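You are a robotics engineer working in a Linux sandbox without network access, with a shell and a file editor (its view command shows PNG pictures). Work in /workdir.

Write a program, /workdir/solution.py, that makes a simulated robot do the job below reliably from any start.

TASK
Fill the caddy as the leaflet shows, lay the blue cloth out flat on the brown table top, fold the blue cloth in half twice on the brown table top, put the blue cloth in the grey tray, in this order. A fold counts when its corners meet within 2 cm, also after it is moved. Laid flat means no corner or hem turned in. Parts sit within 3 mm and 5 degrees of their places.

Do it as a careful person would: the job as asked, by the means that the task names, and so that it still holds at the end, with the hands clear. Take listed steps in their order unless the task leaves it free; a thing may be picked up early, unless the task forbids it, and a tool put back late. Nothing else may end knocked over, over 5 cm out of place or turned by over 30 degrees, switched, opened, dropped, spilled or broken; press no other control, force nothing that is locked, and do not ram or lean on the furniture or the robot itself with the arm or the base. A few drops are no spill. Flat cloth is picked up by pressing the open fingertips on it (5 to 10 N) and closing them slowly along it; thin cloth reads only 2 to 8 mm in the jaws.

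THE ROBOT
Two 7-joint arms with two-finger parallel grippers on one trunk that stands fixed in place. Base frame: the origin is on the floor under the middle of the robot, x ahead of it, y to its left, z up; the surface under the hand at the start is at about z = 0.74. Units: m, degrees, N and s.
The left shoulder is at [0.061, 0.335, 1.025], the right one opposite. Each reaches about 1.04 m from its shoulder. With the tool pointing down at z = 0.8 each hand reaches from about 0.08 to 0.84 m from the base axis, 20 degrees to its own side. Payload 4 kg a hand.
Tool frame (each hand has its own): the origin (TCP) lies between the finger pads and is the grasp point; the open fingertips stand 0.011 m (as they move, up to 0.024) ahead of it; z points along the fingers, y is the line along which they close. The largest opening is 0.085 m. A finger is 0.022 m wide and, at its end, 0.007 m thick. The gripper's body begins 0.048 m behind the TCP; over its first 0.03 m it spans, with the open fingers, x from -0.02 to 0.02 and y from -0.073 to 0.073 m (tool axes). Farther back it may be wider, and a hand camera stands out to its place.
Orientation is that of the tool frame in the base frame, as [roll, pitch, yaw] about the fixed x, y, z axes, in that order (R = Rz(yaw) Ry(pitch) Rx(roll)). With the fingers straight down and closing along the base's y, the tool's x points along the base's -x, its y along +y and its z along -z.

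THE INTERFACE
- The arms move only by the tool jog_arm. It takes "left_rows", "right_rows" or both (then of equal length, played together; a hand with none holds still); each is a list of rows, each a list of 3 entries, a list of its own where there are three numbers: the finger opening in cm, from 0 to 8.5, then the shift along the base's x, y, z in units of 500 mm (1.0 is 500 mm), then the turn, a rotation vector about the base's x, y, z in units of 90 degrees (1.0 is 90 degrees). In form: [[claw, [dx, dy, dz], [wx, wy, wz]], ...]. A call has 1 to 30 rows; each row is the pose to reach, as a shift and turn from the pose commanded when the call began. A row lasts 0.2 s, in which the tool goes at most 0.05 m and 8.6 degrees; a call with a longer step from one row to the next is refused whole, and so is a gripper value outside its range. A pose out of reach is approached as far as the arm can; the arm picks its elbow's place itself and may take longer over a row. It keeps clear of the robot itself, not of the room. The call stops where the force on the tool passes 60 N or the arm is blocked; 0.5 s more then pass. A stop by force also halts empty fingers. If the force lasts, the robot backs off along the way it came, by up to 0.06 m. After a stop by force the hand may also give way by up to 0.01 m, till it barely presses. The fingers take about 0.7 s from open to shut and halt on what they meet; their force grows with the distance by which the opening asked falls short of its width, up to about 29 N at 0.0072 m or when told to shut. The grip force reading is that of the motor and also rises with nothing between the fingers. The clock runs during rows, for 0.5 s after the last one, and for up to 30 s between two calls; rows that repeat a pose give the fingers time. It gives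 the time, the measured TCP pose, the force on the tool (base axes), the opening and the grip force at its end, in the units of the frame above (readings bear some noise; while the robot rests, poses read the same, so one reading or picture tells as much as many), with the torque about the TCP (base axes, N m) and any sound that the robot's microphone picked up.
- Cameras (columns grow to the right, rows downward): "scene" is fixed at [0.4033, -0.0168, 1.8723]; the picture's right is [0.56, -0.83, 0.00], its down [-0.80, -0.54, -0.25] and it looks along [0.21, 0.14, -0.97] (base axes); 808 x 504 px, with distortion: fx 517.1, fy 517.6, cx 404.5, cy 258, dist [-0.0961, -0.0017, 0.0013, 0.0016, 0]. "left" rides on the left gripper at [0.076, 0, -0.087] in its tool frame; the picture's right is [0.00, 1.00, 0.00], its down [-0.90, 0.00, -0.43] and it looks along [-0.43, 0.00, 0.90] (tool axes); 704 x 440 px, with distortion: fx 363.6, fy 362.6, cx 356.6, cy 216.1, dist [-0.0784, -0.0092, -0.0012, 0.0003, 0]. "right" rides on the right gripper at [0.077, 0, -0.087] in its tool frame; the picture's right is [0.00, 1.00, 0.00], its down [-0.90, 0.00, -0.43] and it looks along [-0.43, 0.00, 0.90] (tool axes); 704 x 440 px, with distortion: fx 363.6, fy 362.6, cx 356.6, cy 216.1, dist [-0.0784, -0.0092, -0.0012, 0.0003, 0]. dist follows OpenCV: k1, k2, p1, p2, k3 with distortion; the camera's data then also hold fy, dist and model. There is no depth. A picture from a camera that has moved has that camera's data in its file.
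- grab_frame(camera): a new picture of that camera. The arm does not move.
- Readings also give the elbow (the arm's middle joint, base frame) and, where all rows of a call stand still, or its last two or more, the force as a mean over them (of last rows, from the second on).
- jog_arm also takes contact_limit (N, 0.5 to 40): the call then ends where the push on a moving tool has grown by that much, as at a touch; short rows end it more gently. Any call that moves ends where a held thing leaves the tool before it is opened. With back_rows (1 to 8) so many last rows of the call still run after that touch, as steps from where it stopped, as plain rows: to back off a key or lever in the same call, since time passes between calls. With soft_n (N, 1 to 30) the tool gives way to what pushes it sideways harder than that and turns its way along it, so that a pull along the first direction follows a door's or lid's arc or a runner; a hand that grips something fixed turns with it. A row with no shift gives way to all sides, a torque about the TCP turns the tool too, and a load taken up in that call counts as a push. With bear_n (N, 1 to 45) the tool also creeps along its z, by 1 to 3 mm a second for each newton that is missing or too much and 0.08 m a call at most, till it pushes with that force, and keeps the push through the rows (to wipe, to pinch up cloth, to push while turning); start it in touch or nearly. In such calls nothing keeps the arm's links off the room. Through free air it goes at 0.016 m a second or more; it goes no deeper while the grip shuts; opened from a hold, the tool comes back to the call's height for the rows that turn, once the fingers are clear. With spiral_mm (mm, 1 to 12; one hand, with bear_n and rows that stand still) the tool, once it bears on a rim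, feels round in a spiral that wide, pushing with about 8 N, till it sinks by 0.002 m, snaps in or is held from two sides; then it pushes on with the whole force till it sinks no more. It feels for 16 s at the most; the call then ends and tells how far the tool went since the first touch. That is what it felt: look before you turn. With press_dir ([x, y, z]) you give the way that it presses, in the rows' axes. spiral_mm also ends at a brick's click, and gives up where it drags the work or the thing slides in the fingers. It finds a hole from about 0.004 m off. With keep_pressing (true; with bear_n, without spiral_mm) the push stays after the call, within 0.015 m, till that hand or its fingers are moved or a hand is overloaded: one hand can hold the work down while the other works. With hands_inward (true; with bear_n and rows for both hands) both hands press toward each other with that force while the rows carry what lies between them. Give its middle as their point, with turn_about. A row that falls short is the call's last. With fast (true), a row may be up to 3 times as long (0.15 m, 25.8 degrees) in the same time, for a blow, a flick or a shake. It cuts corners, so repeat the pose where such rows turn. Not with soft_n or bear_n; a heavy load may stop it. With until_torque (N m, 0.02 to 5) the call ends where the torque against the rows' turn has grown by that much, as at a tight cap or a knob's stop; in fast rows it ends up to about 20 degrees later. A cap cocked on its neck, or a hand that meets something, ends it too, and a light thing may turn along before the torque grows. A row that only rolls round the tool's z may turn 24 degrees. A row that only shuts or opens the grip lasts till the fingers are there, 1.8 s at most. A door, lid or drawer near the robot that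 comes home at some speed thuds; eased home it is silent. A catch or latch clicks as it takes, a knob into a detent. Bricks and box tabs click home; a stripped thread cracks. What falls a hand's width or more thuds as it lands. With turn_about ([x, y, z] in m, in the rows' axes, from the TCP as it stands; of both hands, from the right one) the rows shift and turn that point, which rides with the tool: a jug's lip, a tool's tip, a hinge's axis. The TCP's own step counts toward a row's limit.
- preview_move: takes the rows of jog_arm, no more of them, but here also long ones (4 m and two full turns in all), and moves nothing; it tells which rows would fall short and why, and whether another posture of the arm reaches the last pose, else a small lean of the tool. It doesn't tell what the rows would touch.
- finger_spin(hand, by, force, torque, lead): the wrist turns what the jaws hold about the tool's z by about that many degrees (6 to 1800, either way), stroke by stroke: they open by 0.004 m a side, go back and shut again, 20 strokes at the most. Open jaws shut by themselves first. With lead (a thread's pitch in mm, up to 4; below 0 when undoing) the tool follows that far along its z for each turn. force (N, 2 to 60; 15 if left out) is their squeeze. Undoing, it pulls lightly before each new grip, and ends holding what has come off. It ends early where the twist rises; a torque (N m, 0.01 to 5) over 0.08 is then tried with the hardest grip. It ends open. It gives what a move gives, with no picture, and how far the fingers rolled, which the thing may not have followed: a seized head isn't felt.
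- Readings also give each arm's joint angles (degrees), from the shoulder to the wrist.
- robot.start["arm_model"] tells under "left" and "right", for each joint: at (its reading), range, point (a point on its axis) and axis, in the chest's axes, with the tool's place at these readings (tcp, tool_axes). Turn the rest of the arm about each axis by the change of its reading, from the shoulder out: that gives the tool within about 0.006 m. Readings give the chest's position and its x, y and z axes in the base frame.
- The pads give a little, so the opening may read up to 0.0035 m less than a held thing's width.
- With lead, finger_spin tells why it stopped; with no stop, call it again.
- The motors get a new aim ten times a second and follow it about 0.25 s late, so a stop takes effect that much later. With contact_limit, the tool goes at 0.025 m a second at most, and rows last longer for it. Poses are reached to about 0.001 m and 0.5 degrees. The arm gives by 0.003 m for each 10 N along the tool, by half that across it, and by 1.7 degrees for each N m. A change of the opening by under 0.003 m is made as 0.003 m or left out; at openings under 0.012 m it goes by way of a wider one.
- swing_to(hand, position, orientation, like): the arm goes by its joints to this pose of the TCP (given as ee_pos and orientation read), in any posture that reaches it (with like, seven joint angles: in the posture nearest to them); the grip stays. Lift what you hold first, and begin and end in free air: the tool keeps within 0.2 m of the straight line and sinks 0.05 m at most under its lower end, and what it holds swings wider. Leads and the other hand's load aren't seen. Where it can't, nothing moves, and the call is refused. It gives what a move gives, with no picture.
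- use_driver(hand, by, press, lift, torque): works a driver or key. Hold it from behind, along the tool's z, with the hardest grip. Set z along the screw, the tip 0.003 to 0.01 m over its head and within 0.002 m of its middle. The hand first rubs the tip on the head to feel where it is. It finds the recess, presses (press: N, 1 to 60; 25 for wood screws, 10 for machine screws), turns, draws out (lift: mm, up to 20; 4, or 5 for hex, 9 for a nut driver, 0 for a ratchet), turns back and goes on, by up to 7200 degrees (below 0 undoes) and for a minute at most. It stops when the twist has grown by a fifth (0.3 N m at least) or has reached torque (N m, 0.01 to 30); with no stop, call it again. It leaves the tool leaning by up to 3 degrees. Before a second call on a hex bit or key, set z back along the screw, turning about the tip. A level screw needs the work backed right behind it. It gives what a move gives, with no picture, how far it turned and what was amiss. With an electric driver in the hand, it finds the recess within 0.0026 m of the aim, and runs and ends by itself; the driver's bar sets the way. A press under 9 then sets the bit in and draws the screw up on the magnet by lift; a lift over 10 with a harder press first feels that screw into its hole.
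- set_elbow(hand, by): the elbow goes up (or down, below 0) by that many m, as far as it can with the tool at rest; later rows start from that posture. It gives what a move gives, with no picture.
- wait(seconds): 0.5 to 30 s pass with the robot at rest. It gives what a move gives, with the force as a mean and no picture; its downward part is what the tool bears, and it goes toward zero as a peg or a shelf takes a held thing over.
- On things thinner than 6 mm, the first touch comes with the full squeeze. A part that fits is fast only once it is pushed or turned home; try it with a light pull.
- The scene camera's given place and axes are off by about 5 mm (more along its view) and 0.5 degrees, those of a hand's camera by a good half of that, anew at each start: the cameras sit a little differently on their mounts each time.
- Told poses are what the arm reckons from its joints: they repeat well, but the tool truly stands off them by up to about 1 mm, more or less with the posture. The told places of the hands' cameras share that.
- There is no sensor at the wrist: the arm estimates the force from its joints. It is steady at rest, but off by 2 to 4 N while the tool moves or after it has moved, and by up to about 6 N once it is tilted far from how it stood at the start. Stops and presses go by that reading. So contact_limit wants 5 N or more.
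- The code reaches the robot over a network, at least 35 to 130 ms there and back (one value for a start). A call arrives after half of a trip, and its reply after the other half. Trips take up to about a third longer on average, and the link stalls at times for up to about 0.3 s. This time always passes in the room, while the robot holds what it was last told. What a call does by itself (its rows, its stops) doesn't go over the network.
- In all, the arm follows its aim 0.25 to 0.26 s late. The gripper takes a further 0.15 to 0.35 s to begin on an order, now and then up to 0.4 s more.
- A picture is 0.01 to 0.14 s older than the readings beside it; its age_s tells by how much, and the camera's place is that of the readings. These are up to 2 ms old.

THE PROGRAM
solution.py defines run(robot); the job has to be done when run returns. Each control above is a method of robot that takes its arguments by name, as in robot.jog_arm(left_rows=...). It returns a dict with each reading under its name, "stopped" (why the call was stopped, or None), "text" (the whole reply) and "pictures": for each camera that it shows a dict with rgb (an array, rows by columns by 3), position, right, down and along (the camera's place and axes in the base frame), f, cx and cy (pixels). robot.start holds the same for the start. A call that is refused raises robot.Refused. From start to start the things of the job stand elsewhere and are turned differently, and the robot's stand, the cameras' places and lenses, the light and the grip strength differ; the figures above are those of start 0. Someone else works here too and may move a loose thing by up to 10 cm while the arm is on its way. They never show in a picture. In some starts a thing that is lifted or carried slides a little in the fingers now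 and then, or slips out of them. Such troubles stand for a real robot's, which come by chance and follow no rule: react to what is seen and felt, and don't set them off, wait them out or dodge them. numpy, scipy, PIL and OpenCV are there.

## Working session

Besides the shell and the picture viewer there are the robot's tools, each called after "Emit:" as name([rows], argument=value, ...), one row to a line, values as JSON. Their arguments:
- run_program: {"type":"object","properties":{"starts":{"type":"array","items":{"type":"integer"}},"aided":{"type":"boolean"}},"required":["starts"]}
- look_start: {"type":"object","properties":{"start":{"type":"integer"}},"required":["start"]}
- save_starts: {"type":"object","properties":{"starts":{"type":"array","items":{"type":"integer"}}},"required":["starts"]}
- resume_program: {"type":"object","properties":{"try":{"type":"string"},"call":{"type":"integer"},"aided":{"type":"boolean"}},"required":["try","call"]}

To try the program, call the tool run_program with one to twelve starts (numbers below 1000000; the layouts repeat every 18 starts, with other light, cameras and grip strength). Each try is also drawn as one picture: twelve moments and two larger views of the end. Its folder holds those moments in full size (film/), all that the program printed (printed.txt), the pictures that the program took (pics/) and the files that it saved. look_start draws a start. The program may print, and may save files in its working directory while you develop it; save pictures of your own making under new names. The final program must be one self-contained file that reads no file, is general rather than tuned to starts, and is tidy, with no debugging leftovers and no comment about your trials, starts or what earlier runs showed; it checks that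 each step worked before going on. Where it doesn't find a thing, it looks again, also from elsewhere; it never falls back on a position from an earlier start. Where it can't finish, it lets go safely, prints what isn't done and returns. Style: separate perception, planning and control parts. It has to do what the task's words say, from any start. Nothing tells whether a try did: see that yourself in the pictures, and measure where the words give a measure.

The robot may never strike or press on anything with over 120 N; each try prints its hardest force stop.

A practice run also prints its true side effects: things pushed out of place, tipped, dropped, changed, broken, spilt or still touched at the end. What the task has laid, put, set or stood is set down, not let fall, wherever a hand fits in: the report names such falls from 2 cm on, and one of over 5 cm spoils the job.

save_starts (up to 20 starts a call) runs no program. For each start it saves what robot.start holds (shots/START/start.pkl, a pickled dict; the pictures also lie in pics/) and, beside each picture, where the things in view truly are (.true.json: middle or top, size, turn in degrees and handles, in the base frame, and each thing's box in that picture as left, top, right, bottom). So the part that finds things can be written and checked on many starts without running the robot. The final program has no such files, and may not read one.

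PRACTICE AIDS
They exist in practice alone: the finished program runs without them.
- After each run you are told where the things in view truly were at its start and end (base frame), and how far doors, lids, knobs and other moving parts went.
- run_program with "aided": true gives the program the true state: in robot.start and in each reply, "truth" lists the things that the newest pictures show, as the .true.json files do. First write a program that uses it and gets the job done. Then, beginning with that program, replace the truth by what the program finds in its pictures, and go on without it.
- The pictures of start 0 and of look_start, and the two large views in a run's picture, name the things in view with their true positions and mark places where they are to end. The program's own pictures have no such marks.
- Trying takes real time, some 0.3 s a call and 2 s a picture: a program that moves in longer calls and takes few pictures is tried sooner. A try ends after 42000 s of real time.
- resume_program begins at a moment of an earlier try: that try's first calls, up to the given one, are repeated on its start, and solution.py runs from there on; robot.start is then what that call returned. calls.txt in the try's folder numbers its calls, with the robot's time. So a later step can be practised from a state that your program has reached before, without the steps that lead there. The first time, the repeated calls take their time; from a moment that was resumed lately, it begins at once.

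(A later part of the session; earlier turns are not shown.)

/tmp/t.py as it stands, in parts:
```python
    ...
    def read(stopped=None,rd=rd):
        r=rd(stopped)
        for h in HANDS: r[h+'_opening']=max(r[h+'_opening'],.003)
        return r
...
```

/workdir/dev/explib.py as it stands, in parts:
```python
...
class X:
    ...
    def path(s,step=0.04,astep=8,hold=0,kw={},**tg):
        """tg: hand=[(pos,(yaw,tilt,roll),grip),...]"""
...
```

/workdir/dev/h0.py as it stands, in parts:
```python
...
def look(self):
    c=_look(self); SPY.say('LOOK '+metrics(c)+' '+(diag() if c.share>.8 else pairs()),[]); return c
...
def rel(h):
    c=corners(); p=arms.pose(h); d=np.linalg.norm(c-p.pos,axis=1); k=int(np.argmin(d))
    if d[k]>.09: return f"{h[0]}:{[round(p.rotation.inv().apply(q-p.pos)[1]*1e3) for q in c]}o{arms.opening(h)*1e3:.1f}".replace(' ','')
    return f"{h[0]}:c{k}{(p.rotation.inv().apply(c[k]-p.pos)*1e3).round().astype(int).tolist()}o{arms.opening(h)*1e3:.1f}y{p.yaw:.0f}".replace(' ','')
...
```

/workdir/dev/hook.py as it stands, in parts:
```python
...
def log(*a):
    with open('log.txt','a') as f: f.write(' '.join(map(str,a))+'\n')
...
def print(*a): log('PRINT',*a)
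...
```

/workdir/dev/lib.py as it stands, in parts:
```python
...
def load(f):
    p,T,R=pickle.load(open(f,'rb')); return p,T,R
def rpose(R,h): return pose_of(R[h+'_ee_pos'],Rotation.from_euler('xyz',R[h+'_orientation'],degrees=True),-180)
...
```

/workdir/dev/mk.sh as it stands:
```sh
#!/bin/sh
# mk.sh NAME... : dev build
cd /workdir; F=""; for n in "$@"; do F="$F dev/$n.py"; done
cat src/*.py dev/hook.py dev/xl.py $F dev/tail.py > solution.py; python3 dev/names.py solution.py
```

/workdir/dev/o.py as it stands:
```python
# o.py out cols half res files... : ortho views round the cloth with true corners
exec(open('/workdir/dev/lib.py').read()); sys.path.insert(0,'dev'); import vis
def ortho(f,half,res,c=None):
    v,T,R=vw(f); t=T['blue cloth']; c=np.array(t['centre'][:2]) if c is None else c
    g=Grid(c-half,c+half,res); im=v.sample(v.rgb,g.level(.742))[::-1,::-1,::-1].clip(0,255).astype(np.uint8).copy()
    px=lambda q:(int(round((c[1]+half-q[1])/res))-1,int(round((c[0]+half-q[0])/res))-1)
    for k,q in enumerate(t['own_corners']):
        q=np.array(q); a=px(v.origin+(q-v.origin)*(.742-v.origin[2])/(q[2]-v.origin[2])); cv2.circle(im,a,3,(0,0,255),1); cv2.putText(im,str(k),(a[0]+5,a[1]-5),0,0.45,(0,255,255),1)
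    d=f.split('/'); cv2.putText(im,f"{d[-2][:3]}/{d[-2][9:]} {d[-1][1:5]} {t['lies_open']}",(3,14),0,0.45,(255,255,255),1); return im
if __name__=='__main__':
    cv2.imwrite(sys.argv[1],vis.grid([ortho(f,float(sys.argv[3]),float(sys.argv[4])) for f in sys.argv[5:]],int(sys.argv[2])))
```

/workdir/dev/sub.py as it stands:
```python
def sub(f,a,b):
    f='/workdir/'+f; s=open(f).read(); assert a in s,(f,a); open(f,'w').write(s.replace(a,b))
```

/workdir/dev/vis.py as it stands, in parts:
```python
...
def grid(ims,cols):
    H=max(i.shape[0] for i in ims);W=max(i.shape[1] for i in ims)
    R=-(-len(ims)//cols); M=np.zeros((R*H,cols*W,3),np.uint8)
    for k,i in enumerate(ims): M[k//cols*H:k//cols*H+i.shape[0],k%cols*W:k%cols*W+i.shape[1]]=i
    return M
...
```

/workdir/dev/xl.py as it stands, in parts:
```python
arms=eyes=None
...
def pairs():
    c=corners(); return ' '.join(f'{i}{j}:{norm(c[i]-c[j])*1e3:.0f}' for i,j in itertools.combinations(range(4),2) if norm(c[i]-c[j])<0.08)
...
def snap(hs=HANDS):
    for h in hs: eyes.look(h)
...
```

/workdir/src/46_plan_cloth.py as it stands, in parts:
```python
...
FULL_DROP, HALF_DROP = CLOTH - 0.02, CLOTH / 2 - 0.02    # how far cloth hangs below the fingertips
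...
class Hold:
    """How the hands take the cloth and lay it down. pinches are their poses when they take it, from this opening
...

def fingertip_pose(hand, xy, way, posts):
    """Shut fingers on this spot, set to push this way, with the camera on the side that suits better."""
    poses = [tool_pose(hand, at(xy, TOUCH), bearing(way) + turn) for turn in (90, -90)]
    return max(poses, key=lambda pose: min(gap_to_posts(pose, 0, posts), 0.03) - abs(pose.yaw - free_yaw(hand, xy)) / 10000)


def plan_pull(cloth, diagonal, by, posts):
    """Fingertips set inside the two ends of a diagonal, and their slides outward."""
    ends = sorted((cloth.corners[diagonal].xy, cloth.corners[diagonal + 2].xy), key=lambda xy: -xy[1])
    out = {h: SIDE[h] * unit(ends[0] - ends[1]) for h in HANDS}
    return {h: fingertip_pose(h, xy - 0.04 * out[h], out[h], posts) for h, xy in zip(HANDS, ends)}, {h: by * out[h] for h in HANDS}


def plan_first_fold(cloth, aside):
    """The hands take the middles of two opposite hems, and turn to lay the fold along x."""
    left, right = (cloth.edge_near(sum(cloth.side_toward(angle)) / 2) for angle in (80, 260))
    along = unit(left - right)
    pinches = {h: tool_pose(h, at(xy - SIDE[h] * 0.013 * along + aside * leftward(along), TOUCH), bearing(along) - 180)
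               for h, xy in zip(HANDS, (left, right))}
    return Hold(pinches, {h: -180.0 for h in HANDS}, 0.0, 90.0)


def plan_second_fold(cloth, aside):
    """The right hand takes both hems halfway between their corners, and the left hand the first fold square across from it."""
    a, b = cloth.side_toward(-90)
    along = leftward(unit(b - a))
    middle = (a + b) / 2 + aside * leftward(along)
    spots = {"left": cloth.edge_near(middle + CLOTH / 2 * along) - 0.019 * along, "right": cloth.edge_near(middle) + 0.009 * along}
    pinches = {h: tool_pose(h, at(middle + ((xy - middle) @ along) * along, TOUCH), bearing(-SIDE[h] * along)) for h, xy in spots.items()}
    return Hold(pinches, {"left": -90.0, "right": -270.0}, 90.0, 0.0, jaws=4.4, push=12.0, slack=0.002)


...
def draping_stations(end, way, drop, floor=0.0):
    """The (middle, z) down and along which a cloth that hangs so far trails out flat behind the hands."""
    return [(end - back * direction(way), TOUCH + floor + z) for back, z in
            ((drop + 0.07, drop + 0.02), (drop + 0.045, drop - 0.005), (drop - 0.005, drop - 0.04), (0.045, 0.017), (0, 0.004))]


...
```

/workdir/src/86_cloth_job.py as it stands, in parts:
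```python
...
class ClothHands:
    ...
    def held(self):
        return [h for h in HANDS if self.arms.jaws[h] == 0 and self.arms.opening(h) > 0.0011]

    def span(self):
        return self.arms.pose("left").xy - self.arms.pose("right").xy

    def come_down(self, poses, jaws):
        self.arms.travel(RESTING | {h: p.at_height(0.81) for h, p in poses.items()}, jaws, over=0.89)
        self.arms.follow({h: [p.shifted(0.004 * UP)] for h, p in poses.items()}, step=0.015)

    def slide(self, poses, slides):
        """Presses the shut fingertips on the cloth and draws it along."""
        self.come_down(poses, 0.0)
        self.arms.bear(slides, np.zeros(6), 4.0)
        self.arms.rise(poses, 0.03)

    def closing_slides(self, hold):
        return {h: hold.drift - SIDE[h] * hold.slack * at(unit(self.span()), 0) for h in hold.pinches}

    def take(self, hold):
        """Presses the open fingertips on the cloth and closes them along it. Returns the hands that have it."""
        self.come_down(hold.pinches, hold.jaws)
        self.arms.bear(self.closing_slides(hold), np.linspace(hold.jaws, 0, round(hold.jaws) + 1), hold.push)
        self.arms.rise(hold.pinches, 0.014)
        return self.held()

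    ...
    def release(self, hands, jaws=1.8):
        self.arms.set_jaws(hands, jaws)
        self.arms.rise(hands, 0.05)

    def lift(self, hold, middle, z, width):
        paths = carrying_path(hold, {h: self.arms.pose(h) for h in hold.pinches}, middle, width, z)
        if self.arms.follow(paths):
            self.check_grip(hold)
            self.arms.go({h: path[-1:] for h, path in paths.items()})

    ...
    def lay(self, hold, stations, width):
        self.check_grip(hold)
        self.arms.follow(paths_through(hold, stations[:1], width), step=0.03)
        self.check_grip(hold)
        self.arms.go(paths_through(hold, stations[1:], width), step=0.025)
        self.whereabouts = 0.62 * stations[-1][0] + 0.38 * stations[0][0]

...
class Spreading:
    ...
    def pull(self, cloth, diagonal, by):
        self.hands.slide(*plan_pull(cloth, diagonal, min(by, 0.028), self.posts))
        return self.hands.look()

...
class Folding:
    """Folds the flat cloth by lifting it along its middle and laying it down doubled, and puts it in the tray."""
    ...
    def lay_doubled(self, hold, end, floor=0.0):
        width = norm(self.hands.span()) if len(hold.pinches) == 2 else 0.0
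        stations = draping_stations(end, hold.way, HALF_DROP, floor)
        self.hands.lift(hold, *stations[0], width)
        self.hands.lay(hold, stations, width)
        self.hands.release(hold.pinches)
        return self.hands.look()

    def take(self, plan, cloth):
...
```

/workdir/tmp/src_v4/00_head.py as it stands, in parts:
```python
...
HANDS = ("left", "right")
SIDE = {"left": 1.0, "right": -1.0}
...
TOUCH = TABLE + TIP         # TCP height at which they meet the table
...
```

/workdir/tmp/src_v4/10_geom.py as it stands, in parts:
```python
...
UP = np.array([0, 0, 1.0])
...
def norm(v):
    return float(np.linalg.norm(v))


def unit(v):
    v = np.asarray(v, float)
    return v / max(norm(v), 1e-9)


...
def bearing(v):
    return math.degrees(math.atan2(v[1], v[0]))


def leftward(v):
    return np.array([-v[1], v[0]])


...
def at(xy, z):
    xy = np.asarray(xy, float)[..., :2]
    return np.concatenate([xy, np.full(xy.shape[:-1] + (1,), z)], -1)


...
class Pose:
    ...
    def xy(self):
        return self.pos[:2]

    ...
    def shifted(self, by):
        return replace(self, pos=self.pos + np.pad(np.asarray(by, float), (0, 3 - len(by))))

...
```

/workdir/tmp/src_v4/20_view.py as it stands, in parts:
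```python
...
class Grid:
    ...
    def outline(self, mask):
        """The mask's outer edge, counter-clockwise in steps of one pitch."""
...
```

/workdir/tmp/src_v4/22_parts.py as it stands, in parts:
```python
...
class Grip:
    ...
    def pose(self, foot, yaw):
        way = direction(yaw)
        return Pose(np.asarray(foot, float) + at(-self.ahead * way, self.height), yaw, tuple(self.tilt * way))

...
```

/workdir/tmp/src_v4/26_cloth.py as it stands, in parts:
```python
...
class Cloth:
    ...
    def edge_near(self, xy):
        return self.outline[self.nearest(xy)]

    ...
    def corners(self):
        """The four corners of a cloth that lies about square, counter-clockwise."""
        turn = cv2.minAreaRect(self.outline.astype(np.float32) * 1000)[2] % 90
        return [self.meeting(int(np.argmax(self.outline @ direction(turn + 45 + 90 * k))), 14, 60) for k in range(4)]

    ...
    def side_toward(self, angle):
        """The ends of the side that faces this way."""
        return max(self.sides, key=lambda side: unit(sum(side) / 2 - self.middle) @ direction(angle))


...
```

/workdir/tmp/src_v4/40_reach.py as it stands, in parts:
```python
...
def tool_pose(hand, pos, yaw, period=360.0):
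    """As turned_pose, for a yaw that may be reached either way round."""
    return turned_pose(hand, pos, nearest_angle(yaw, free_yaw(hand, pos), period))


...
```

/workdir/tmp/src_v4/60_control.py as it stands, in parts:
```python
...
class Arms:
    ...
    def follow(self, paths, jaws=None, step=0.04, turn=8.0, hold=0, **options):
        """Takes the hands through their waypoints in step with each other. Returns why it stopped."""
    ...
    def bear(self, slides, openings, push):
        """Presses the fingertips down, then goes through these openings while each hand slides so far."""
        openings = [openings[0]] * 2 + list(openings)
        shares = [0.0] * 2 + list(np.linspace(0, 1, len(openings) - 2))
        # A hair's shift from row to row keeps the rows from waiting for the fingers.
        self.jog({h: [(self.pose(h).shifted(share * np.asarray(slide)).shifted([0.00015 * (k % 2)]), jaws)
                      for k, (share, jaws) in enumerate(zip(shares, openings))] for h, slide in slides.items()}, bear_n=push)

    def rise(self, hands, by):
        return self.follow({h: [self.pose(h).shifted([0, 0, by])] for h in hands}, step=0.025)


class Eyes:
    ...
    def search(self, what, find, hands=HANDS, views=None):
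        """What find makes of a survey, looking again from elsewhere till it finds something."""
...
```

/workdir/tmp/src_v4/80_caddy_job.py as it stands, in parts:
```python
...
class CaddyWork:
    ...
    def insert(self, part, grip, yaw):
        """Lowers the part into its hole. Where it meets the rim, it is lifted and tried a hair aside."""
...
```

```bash
cd /workdir; grep "^LOOK" runs/042_start87/log.txt | head -4 | cut -c1-250; python3 dev/o.py tmp/a.png 4 0.19 0.00085 $(ls runs/042_start87/*r_look.pkl | head -5) $(ls runs/041_start80/*r_look.pkl | sed -n '2,3p;6p')
```

```text
LOOK sh 0.99 L[289,283,285,278] d[401,401] g[(6,94),(5,90),(4,86),(8,90)] sw[8,2,4,8] D404,403 S[284,287,286,284] #3 t257 rt8 [[625,-317,14],[341,-323,1],[335,-36,2],[621,-33,12]] 0.95
LOOK sh 0.98 L[286,282,284,277] d[399,400] g[(1,103),(4,91),(3,89),(8,94)] sw[8,3,6,9] D402,403 S[285,285,286,282] #18 t279 rt138 [[633,-311,8],[348,-322,1],[339,-37,1],[625,-29,2]] 0.97
LOOK sh 0.98 L[286,282,285,278] d[399,401] g[(1,103),(3,92),(4,88),(7,95)] sw[8,3,7,8] D402,403 S[285,285,286,282] #21 t281 rt145 [[633,-311,8],[348,-322,1],[339,-37,1],[625,-29,2]] 0.97
LOOK sh 0.50 L[296,139,291,120] d[317,325] g[(2,100),(4,86),(5,93),(10,93)] sw[6,6,12,4] 01:13 23:18 #38 t310 rt421 [[346,-117,11],[349,-125,1],[641,-107,4],[627,-118,5]] 0.49
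```

View /workdir/tmp/a.png

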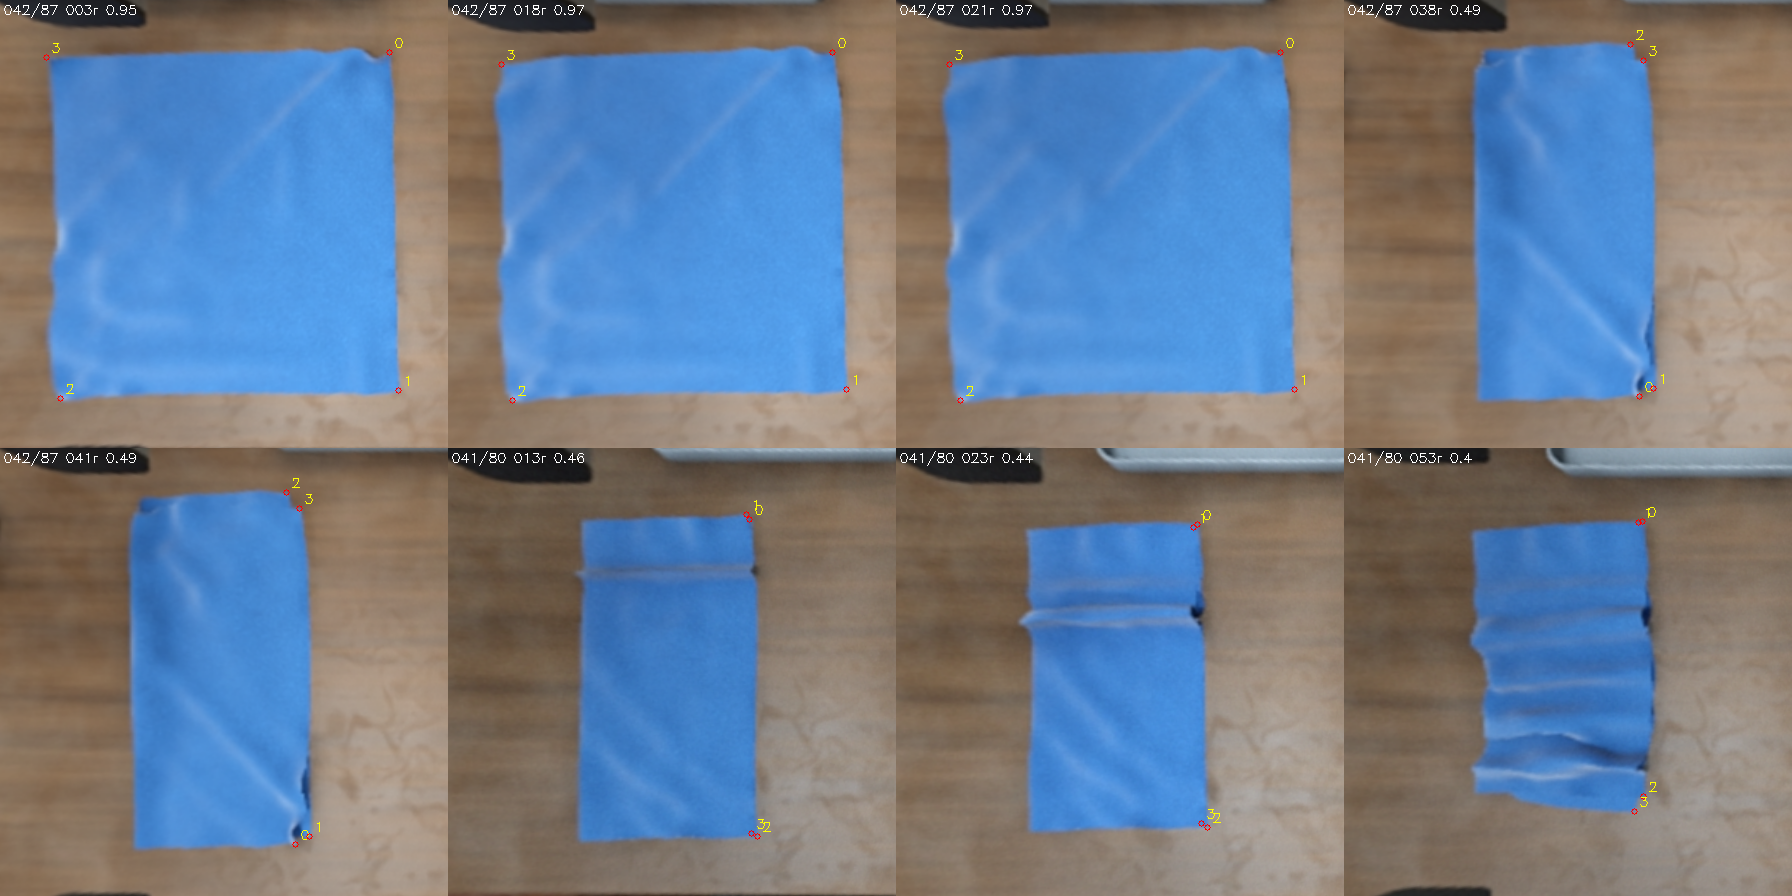

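```bash
cd /workdir
grep -B3 -A2 "blocked" runs/040_start86/log.txt runs/040_start81/log.txt | cut -c14-230; python3 - <<'EOF'
exec(open('/workdir/dev/lib.py').read())
for d,ns in (('runs/040_start86',range(96,106)),):
    for f in sorted(glob.glob(d+'/p*.pkl')):
        if int(os.path.basename(f)[1:4]) in ns:
            _,T,R=load(f); print(os.path.basename(f),[(np.round(R[h+'_ee_pos'],3).tolist(),round(rpose(R,h).yaw),np.round(R[h+'_joint angles']).tolist()) for h in HANDS])
EOF
sed -n 96,104p runs/040_start86/calls.txt; grep -n -i "blocked" -r runs/040_start86/*.txt | cut -c1-300 | head -3
```

```text
t86/log.txt-LOOK sh 0.23 01:70 #91 t133 rt444 [[372,128,3],[424,81,1],[534,-13,1],[485,150,14]] 0.25
t86/log.txt-  take #95  l:c3[14,-26,31]o2.4y-87 r:c2[27,-6,32]o2.4y-240 01:69
t86/log.txt-  stretch #99 0.165 
t86/log.txt:  STOP 100 stopped in row 8 (left hand): the arm was blocked (arm near the other arm); the commanded pose is now the meas
t86/log.txt-  lay #101  l:c3[0,-25,12]o2.4y-135 r:c2[-10,38,28]o2.4y-225 
t86/log.txt-LOOK sh 0.69  #109 t172 rt846 [[439,134,1],[359,-41,12],[573,-119,1],[582,104,22]] 0.68

t81/log.txt-  take #132  l:c0[34,-11,16]o2.3y-82 r:c3[-14,10,21]o1.5y-141 13:45
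t81/log.txt-  stretch #136 0.207 
t81/log.txt-PRINT cloth: it slipped out of the fingers; looking again
t81/log.txt:  STOP 139 stopped in row 13 (left hand): the arm was blocked; the commanded pose is now the measured one
t81/log.txt-LOOK sh 0.26  #144 t222 rt1186 [[505,-120,4],[522,-273,1],[517,-389,4],[427,-271,37]] 0.27
t81/log.txt-  take #149  r:c0[31,8,16]o1.9y-70 
p096l_snap.pkl [([0.528, 0.142, 0.773], -87, [25.0, 45.0, 5.0, 94.0, -6.0, 41.0, -110.0]), ([0.521, 0.008, 0.773], -240, [45.0, 52.0, 17.0, 79.0, -17.0, 51.0, -84.0])]
p097r_snap.pkl [([0.528, 0.142, 0.773], -87, [25.0, 45.0, 5.0, 94.0, -6.0, 41.0, -110.0]), ([0.521, 0.008, 0.773], -240, [45.0, 52.0, 17.0, 79.0, -17.0, 51.0, -84.0])]
p102l_snap.pkl [([0.614, 0.083, 0.768], -135, [-2.0, 78.0, -75.0, 67.0, 72.0, 82.0, -106.0]), ([0.616, -0.083, 0.769], -225, [3.0, 67.0, -51.0, 66.0, 50.0, 68.0, -98.0])]
p103r_snap.pkl [([0.614, 0.083, 0.768], -135, [-2.0, 78.0, -75.0, 67.0, 72.0, 82.0, -106.0]), ([0.616, -0.083, 0.769], -225, [3.0, 67.0, -51.0, 66.0, 50.0, 68.0, -98.0])]
96 146.2 s grab_frame
97 146.3 s grab_frame
98 150.1 s jog_arm
99 151.4 s jog_arm
100 159.9 s jog_arm
101 164.5 s jog_arm
102 164.6 s grab_frame
103 164.8 s grab_frame
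104 165.6 s jog_arm
runs/040_start86/log.txt:7:  STOP 100 stopped in row 8 (left hand): the arm was blocked (arm near the other arm); the commanded pose is now the meas
```

```bash
cd /workdir && python3 - <<'EOF'
exec(open('/workdir/dev/sub.py').read())
P='src/46_plan_cloth.py'; J='src/86_cloth_job.py'
sub(P,'jaws=4.4, push=12.0','jaws=4.5, push=10.0')
s=open(P).read(); a=s.index('def plan_pull'); b=s.index('def plan_first_fold')
s=s[:a]+'''def plan_pull(ends, by, posts):
    """Fingertips set inside these two points of the outline, and their slides away from each other."""
    ends = sorted(ends, key=lambda xy: -xy[1])
    out = {h: SIDE[h] * unit(ends[0] - ends[1]) for h in HANDS}
    return {h: fingertip_pose(h, xy - 0.04 * out[h], out[h], posts) for h, xy in zip(HANDS, ends)}, {h: by * out[h] for h in HANDS}


'''+s[b:]
s=s.replace('''def fingertip_pose(''','''def plan_fetching(cloth):
    """The right hand on the broadest part of the cloth, to lift it off wherever it lies."""
    spot = max(((xy + cloth.middle) / 2 for xy in [cloth.middle, *cloth.outline[::20]]), key=cloth.depth)
    return Hold({"right": tool_pose("right", at(spot, TOUCH + 0.006), -180)}, {"right": -90.0}, 0.0, 90.0)


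def fingertip_pose(''')
open(P,'w').write(s)
sub(J,'''        self.arms.rise(hold.pinches, 0.014)
        return self.held()''','''        self.arms.follow({h: [self.arms.pose(h).shifted(z * UP) for z in (0.001, 0.002, 0.003, 0.014)] for h in hold.pinches})
        return self.held()''')
sub(J,'''        self.hands.slide(*plan_pull(cloth, diagonal, min(by, 0.028), self.posts))''',
'''        self.hands.slide(*plan_pull([corner.xy for corner in cloth.corners[diagonal::2]], min(by, 0.028), self.posts))''')
EOF
grep -n "spyfn('plan_pull'" dev/h0.py; cat src/24_table.py | head -30
```

```text
21:spyfn('plan_work_area',lambda r,*a:r); spyfn('plan_pull',lambda r,c,d,by,p:f'{d} {by*1e3:.0f}')
# ---------------------------------------------------------------- perception: the table and the tray

TABLE_GRID = Grid([0.2, -0.66], [1.0, 0.78], 0.003)
TRAY = 0.215                # the tray's side
TRAY_FLOOR, TRAY_RIM = TABLE + 0.004, TABLE + 0.024


def bare_pixels(view):
    """Where the picture shows the brown top, whose sheen changes slowly from place to place."""
    def brownish(tones, limits):
        return np.all(np.abs(tones - [-0.05, 0, 0]) < limits, 2)

    bare = brownish(view.tones, [0.4, 0.09, 0.13])
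    for _ in range(3):
        weight = cv2.blur(np.float32(bare), (61, 61))[..., None]
        sheen = cv2.blur(view.tones * bare[..., None], (61, 61)) / (weight + 0.02) * [0.5, 1, 1]
        bare = brownish(view.tones - sheen, [0.4, 0.075, 0.11]) & brownish(view.tones, [0.52, 0.165, 0.24])
    return bare


def bare_table(views, grid, z=TABLE):
    """1 where any view sees the bare top, -1 where none does, and 0 where none looks."""
    seen = np.array([view.seen(bare_pixels(view), grid.level(z)) for view in views])
    return np.where((seen > 0.5).any(0), 1, np.where(np.isnan(seen).all(0), 0, -1))


def near_edge(bare, grid):
    """The x at which the table begins."""
    ahead = np.abs(grid.xy[0, :, 1]) < 0.45
    share = ndimage.minimum_filter1d((bare[:, ahead] > 0).mean(1), 9, origin=-4)
```

```bash
cd /workdir && sed -i "s/spyfn('plan_pull',lambda r,c,d,by,p:f'{d} {by\*1e3:.0f}')/spyfn('plan_pull',lambda r,e,by,p:f'{by*1e3:.0f}')/" dev/h0.py && cat > dev/j2.py <<'EOF'
def edge_pinch(cloth,way,w=4.4,inset=.011):
    a,b=cloth.side_toward(0); out=-leftward(unit(b-a))
    p=tool_pose('right',at(cloth.edge_near((a+b)/2)-inset*out,TOUCH),bearing(out)-180)
    return Hold({'right':p},{'right':way-180},0.,way,jaws=w,push=10.)
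def lab(H,key,flat):
    F=Folding(H,None,[]); cloth=H.look(); hold=replace(plan_second_fold(cloth,OFF),jaws=W); C0=corners()
    if SEQ:
        H.come_down(hold.pinches,W); arms.bear({'left':np.zeros(3)},np.linspace(W,0,5),10); eyes.look('right')
        arms.bear({'right':H.closing_slides(hold)['right']*2},np.linspace(W,0,5),10)
        arms.follow({h:[arms.pose(h).shifted(z*UP) for z in (.001,.002,.003,.014)] for h in HANDS}); snap(); log('  take',*[rel(h) for h in HANDS],pairs())
    else: H.take(hold)
    log('TRIAL',SEQ,W,OFF,'x off',((arms.pose('right').pos[0]-C0[:,0].mean())*1e3).round(1))
    end=np.array([.548,-.03]); cloth=F.lay_doubled(hold,end)
    for c in REHANG:
        hold=(plan_carrying if c==1 else edge_pinch)(cloth,0.); log('REHANG',c)
        if H.take(hold): cloth=F.lay_doubled(hold,end)
EOF
cat > dev/v.sh <<'EOF'
#!/bin/sh
# v.sh 'python constants' names...
cd /workdir; echo "$1" > dev/const.py; shift; sh dev/mk.sh h0 r0 i7 const "$@"
EOF
cat > dev/last.sh <<'EOF'
#!/bin/sh
cd /workdir; for d in $(ls -d runs/* | tail -$1); do echo $d; grep -v "^mount" $d/log.txt | tail -n +2 | sed 's/ d\[.*sw\[[0-9,]*\]//; s/ t[0-9]* rt[0-9]*//; s/ l:\[[-0-9,]*\]/ l/' | cut -c1-200; done; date
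EOF
sh dev/v.sh 'SEQ,W,OFF,REHANG=True,4.0,0.003,[2]' j2
```

```text
(no output)
```

Emit:
resume_program(try="runs/040_start80", call=159, aided=true)

```text
start 80: the program ran to its end; ended at 306 s after 36 calls; force stops 0; side effects: none; picture: runs/043_start80/film.png
truly, at the start (base frame, m): cleaning caddy middle [0.697, 0.301, 0.755], turned 84.0 degrees; screen cleaner middle [0.551, 0.275, 0.791], turned -152.0 degrees; dusting brush middle [0.609, 0.248, 0.783], turned -102.0 degrees; swab tube middle [0.459, 0.438, 0.782], turned 78.0 degrees; putty tub middle [0.46, 0.356, 0.769], turned 67.0 degrees; blue cloth middle [0.619, 0.092, 0.756], its own corners [[0.514, 0.145, 0.747], [0.554, 0.108, 0.741], [0.661, -0.002, 0.741], [0.751, 0.135, 0.768]], 28% lying open; brown table top top [0.74, -0.18, 0.74], turned -90.0 degrees; cloth tray top [0.518, -0.133, 0.744], turned -83.0 degrees; grey tray middle [0.518, -0.133, 0.752], turned -83.0 degrees
truly, at the end (base frame, m): cleaning caddy middle [0.697, 0.302, 0.755], turned 84.0 degrees; screen cleaner middle [0.688, 0.228, 0.799], turned -26.0 degrees; dusting brush middle [0.693, 0.276, 0.791], turned -52.0 degrees; swab tube middle [0.699, 0.321, 0.79], turned 132.0 degrees; putty tub middle [0.704, 0.372, 0.777], turned 147.0 degrees; blue cloth middle [0.45, -0.027, 0.75], its own corners [[0.317, -0.004, 0.746], [0.47, -0.056, 0.741], [0.416, -0.035, 0.749], [0.326, 0.002, 0.746]], 26% lying open; brown table top top [0.74, -0.18, 0.74], turned -90.0 degrees; cloth tray top [0.816, -0.129, 0.744], turned -90.0 degrees; white spacer middle [0.49, -0.36, 0.751], turned -90.0 degrees; white spacer middle [0.565, -0.36, 0.751], turned -90.0 degrees; white spacer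 middle [0.49, -0.406, 0.751], turned -90.0 degrees; white spacer middle [0.565, -0.406, 0.751], turned -90.0 degrees; white spacer middle [0.49, -0.452, 0.751], turned -90.0 degrees; white spacer middle [0.565, -0.452, 0.751], turned -90.0 degrees
```

```bash
cd /workdir && sh dev/last.sh 1
```

```text
runs/043_start80
  take lo1.5 r:[-141,-108,112,121]o2.0 01:34 23:13
TRIAL True 4.0 0.003 x off -3.4
  lay #14  lo2.0 r:[144,109,109,119]o2.5 01:41 02:47 03:31 12:11 13:11 23:17
LOOK sh 0.28 01:41 02:46 03:30 12:11 13:12 23:17 #21 [[403,-83,9],[438,-103,1],[436,-114,1],[427,-100,3]] 0.28
REHANG 2
  take #25  r:[53,74,87,72]o2.0 01:39 02:52 03:29 12:14 13:10 23:22
  lay #29  r:c1[-78,25,27]o2.0y-180 03:11 12:59
LOOK sh 0.25 03:11 12:58 #35 [[317,-4,6],[470,-56,1],[416,-35,9],[326,2,6]] 0.26
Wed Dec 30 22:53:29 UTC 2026
```

```bash
cd /workdir; sh dev/v.sh 'SEQ,W,OFF,REHANG=False,4.5,0.003,[1]' j2
```

```text
(no output)
```

Emit:
resume_program(try="runs/040_start80", call=159, aided=true)

```text
start 80: the program ran to its end; ended at 306 s after 36 calls; force stops 0; side effects: none; picture: runs/044_start80/film.png
truly, at the start (base frame, m): cleaning caddy middle [0.697, 0.301, 0.755], turned 84.0 degrees; screen cleaner middle [0.551, 0.275, 0.791], turned -152.0 degrees; dusting brush middle [0.609, 0.248, 0.783], turned -102.0 degrees; swab tube middle [0.459, 0.438, 0.782], turned 78.0 degrees; putty tub middle [0.46, 0.356, 0.769], turned 67.0 degrees; blue cloth middle [0.619, 0.092, 0.756], its own corners [[0.514, 0.145, 0.747], [0.554, 0.108, 0.741], [0.661, -0.002, 0.741], [0.751, 0.135, 0.768]], 28% lying open; brown table top top [0.74, -0.18, 0.74], turned -90.0 degrees; cloth tray top [0.518, -0.133, 0.744], turned -83.0 degrees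; grey tray middle [0.518, -0.133, 0.752], turned -83.0 degrees
truly, at the end (base frame, m): cleaning caddy middle [0.697, 0.302, 0.755], turned 84.0 degrees; screen cleaner middle [0.688, 0.228, 0.799], turned -26.0 degrees; dusting brush middle [0.693, 0.276, 0.791], turned -52.0 degrees; swab tube middle [0.699, 0.321, 0.79], turned 132.0 degrees; putty tub middle [0.704, 0.372, 0.777], turned 147.0 degrees; blue cloth middle [0.488, -0.018, 0.752], its own corners [[0.534, -0.028, 0.741], [0.455, -0.093, 0.741], [0.423, -0.107, 0.741], [0.452, -0.039, 0.741]], 23% lying open; brown table top top [0.74, -0.18, 0.74], turned -90.0 degrees; cloth tray top [0.816, -0.129, 0.744], turned -90.0 degrees; white spacer middle [0.49, -0.36, 0.751], turned -90.0 degrees; white spacer middle [0.565, -0.36, 0.751], turned -90.0 degrees; white spacer middle [0.49, -0.406, 0.751], turned -90.0 degrees; white spacer middle [0.565, -0.406, 0.751], turned -90.0 degrees; white spacer middle [0.49, -0.452, 0.751], turned -90.0 degrees; white spacer middle [0.565, -0.452, 0.751], turned -90.0 degrees
```

```bash
cd /workdir && sh dev/last.sh 1
```

```text
runs/044_start80
  take #7  lo2.0 r:[-138,-132,131,128]o2.0 01:8 23:6
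TRIAL False 4.5 0.003 x off -4.0
  lay #12  lo2.0 r:[101,126,134,153]o2.0 01:58 02:77 03:52 12:20 13:64 23:78
LOOK sh 0.28 L[167,143,147,128] 01:57 02:77 03:51 12:20 13:64 23:78 #19 [[447,-21,1],[423,-73,1],[414,-91,1],[396,-15,2]] 0.28
REHANG 1
  take #24  r:[-94,-114,-123,-147]o2.0 01:58 02:78 03:53 12:20 13:67 23:80
  lay #28  r:c0[2,-14,27]o2.5y-90 12:31 13:50 23:66
LOOK sh 0.23 12:35 13:54 23:74 #35 [[534,-28,1],[455,-93,1],[423,-107,1],[452,-39,1]] 0.23
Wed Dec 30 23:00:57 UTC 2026
```

```bash
cd /workdir; cat > dev/j3.py <<'EOF'
def centre_fold(cloth,aside,across):
    a,b=cloth.side_toward(-90); along=leftward(unit(b-a)); m=(a+b)/2+aside*leftward(along)
    p=tool_pose('right',at(m+across*along,TOUCH),bearing(along))
    return Hold({'right':p},{'right':-270.0},90.0,0.0,jaws=W,push=PUSH)
def lab(H,key,flat):
    F=Folding(H,None,[]); cloth=H.look(); C0=corners()
    hold=centre_fold(cloth,OFF,ACROSS) if ACROSS else replace(plan_second_fold(cloth,OFF),jaws=W,push=PUSH)
    H.take(hold); log('TRIAL',ACROSS,W,PUSH,'x off',((arms.pose('right').pos[0]-C0[:,0].mean())*1e3).round(1))
    end=np.array([.548,-.03]); width=norm(H.span()) if not ACROSS else 0.; st=draping_stations(end,0.,HALF_DROP-(.012 if W>5.5 else 0))
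    H.lift(hold,*st[0],width); snap(); log('  hang',((corners()-arms.pose('right').pos)*1e3).round().astype(int).tolist())
    H.lay(hold,st,width)
    if AGAIN:
        H.lift(hold,*st[0],width); snap(); log('  hang',((corners()-arms.pose('right').pos)*1e3).round().astype(int).tolist()); H.lay(hold,st,width)
    H.release(hold.pinches); H.look()
EOF
sh dev/v.sh 'ACROSS,W,PUSH,OFF,AGAIN=0.07,6.6,10,0.0,True' j3
```

```text
(no output)
```

Emit:
resume_program(try="runs/040_start80", call=159, aided=true)

```text
start 80: the program ran to its end; ended at 283 s after 26 calls; force stops 0; side effects: none; picture: runs/045_start80/film.png
truly, at the start (base frame, m): cleaning caddy middle [0.697, 0.301, 0.755], turned 84.0 degrees; screen cleaner middle [0.551, 0.275, 0.791], turned -152.0 degrees; dusting brush middle [0.609, 0.248, 0.783], turned -102.0 degrees; swab tube middle [0.459, 0.438, 0.782], turned 78.0 degrees; putty tub middle [0.46, 0.356, 0.769], turned 67.0 degrees; blue cloth middle [0.619, 0.092, 0.756], its own corners [[0.514, 0.145, 0.747], [0.554, 0.108, 0.741], [0.661, -0.002, 0.741], [0.751, 0.135, 0.768]], 28% lying open; brown table top top [0.74, -0.18, 0.74], turned -90.0 degrees; cloth tray top [0.518, -0.133, 0.744], turned -83.0 degrees; grey tray middle [0.518, -0.133, 0.752], turned -83.0 degrees
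truly, at the end (base frame, m): cleaning caddy middle [0.697, 0.302, 0.755], turned 84.0 degrees; screen cleaner middle [0.688, 0.228, 0.799], turned -26.0 degrees; dusting brush middle [0.693, 0.276, 0.791], turned -52.0 degrees; swab tube middle [0.699, 0.321, 0.79], turned 132.0 degrees; putty tub middle [0.704, 0.372, 0.777], turned 147.0 degrees; blue cloth middle [0.501, -0.03, 0.744], its own corners [[0.428, -0.104, 0.745], [0.433, -0.095, 0.741], [0.42, -0.085, 0.742], [0.424, -0.078, 0.741]], 27% lying open; brown table top top [0.74, -0.18, 0.74], turned -90.0 degrees; cloth tray top [0.816, -0.129, 0.744], turned -90.0 degrees; white spacer middle [0.49, -0.36, 0.751], turned -90.0 degrees; white spacer middle [0.565, -0.36, 0.751], turned -90.0 degrees; white spacer middle [0.49, -0.406, 0.751], turned -90.0 degrees; white spacer middle [0.565, -0.406, 0.751], turned -90.0 degrees; white spacer middle [0.49, -0.452, 0.751], turned -90.0 degrees; white spacer middle [0.565, -0.452, 0.751], turned -90.0 degrees
```

```bash
cd /workdir && sh dev/last.sh 1
```

```text
runs/045_start80
  take #7  r:[-130,-122,117,114]o2.5 01:9 23:6
TRIAL 0.07 6.6 10 x off -0.5
  hang [[-6, -76, -144], [9, -70, -142], [-11, -66, -144], [-2, -61, -142]]
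  lay #13  r:[116,112,123,119]o2.5 01:11 02:16 03:20 12:12 13:13 23:7
  hang [[6, -82, -143], [17, -74, -142], [-9, -62, -145], [10, -60, -142]]
  lay #19  r:[117,113,125,121]o2.5 01:11 02:21 03:27 12:16 13:19 23:8
LOOK sh 0.26 L[162,139,145,126] 01:11 02:21 03:27 12:16 13:19 23:8 #25 [[428,-104,5],[433,-95,1],[420,-85,2],[424,-78,1]] 0.27
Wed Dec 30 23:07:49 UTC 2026
```

```bash
cd /workdir; cat > dev/t33.py <<'EOF'
exec(open('/workdir/dev/lib.py').read()); sys.path.insert(0,'dev'); import vis
ims=[]
for r,picks in (('037_start66',[0]),('037_start73',[0]),('037_start75',[0]),('037_start70',[0,1]),('037_start72',[0]),('040_start80',[0,1]),('040_start83',[0,1]),('040_start85',[0,1])):
    d='runs/'+r; L=open(d+'/log.txt').read().split('\n'); T=[]; sh=1; on=False
    for l in L:
        if l.startswith('LOOK'): sh=float(l.split()[2]); on|=sh>.97
        if l.startswith('  take') and on and sh<.3 and 'l:' not in l: T.append(l)
    for k in picks:
        l=T[k]; n=int(re.search(r'#(\d+)',l)[1]); f=glob.glob(d+f'/p{n+1:03d}r*')
        if not f: print(r,l); continue
        p,_,R=load(f[0]); im=cv2.resize(p['rgb'][90:400,200:510,::-1],None,fx=1.0,fy=1.0); im=np.ascontiguousarray((255*(im/255.)**.7).astype(np.uint8))
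        cv2.putText(im,f"{r[-2:]} o{R['right_opening']*1e3:.1f} z{(R['right_ee_pos'][2]-TOUCH)*1e3:.0f}",(3,14),0,.5,(0,255,255)); ims.append(im)
cv2.imwrite('tmp/a.png',vis.grid(ims,6))
EOF
python3 dev/t33.py; grep -A9 "^LOOK sh 0.2" runs/037_start70/log.txt | tail -12 | sed 's/ d\[.*sw\[[0-9,]*\]//; s/ t[0-9]* rt[0-9]*//' | cut -c1-170
```

```text
--
LOOK sh 0.27 L[147,149,139,137] 01:12 02:11 03:21 12:8 13:32 23:27 #301 [[423,20,1],[413,24,6],[413,16,5],[437,4,1]] 0.27
LOOK sh 0.27 L[147,148,138,138] 01:12 02:11 03:21 12:8 13:32 23:27 #323 [[423,20,1],[413,24,6],[413,16,5],[437,4,1]] 0.27
  take #328  r:[-119,-130,-129,-107]o0.0 01:13 02:11 03:19 12:8 13:31 23:25
LOOK sh 0.27 L[147,153,139,140] 01:12 02:10 03:20 12:8 13:31 23:25 #336 [[418,19,1],[408,24,6],[409,16,5],[431,4,1]] 0.27
  take #341  r:[-121,-131,-131,-108]o0.0 01:12 02:11 03:20 12:7 13:30 23:26
LOOK sh 0.27 L[148,152,139,141] 01:12 02:11 03:19 12:8 13:30 23:26 #349 [[418,20,1],[408,25,6],[408,17,5],[431,6,1]] 0.27
  take #354  r:[-121,-131,-131,-108]o0.3 01:12 02:11 03:20 12:8 13:31 23:26
LOOK sh 0.27 L[147,153,140,141] 01:12 02:11 03:19 12:7 13:29 23:25 #362 [[418,22,1],[408,26,6],[408,19,5],[430,7,1]] 0.27
  take #367  r:[-120,-130,-130,-108]o0.0 01:12 02:11 03:19 12:7 13:29 23:25
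LOOK sh 0.27 L[146,152,140,142] 01:11 02:11 03:18 12:7 13:29 23:25 #375 [[417,24,1],[408,29,6],[407,22,5],[429,10,1]] 0.27
PRINT not done: put it in the tray (it can't be pinched up)
```

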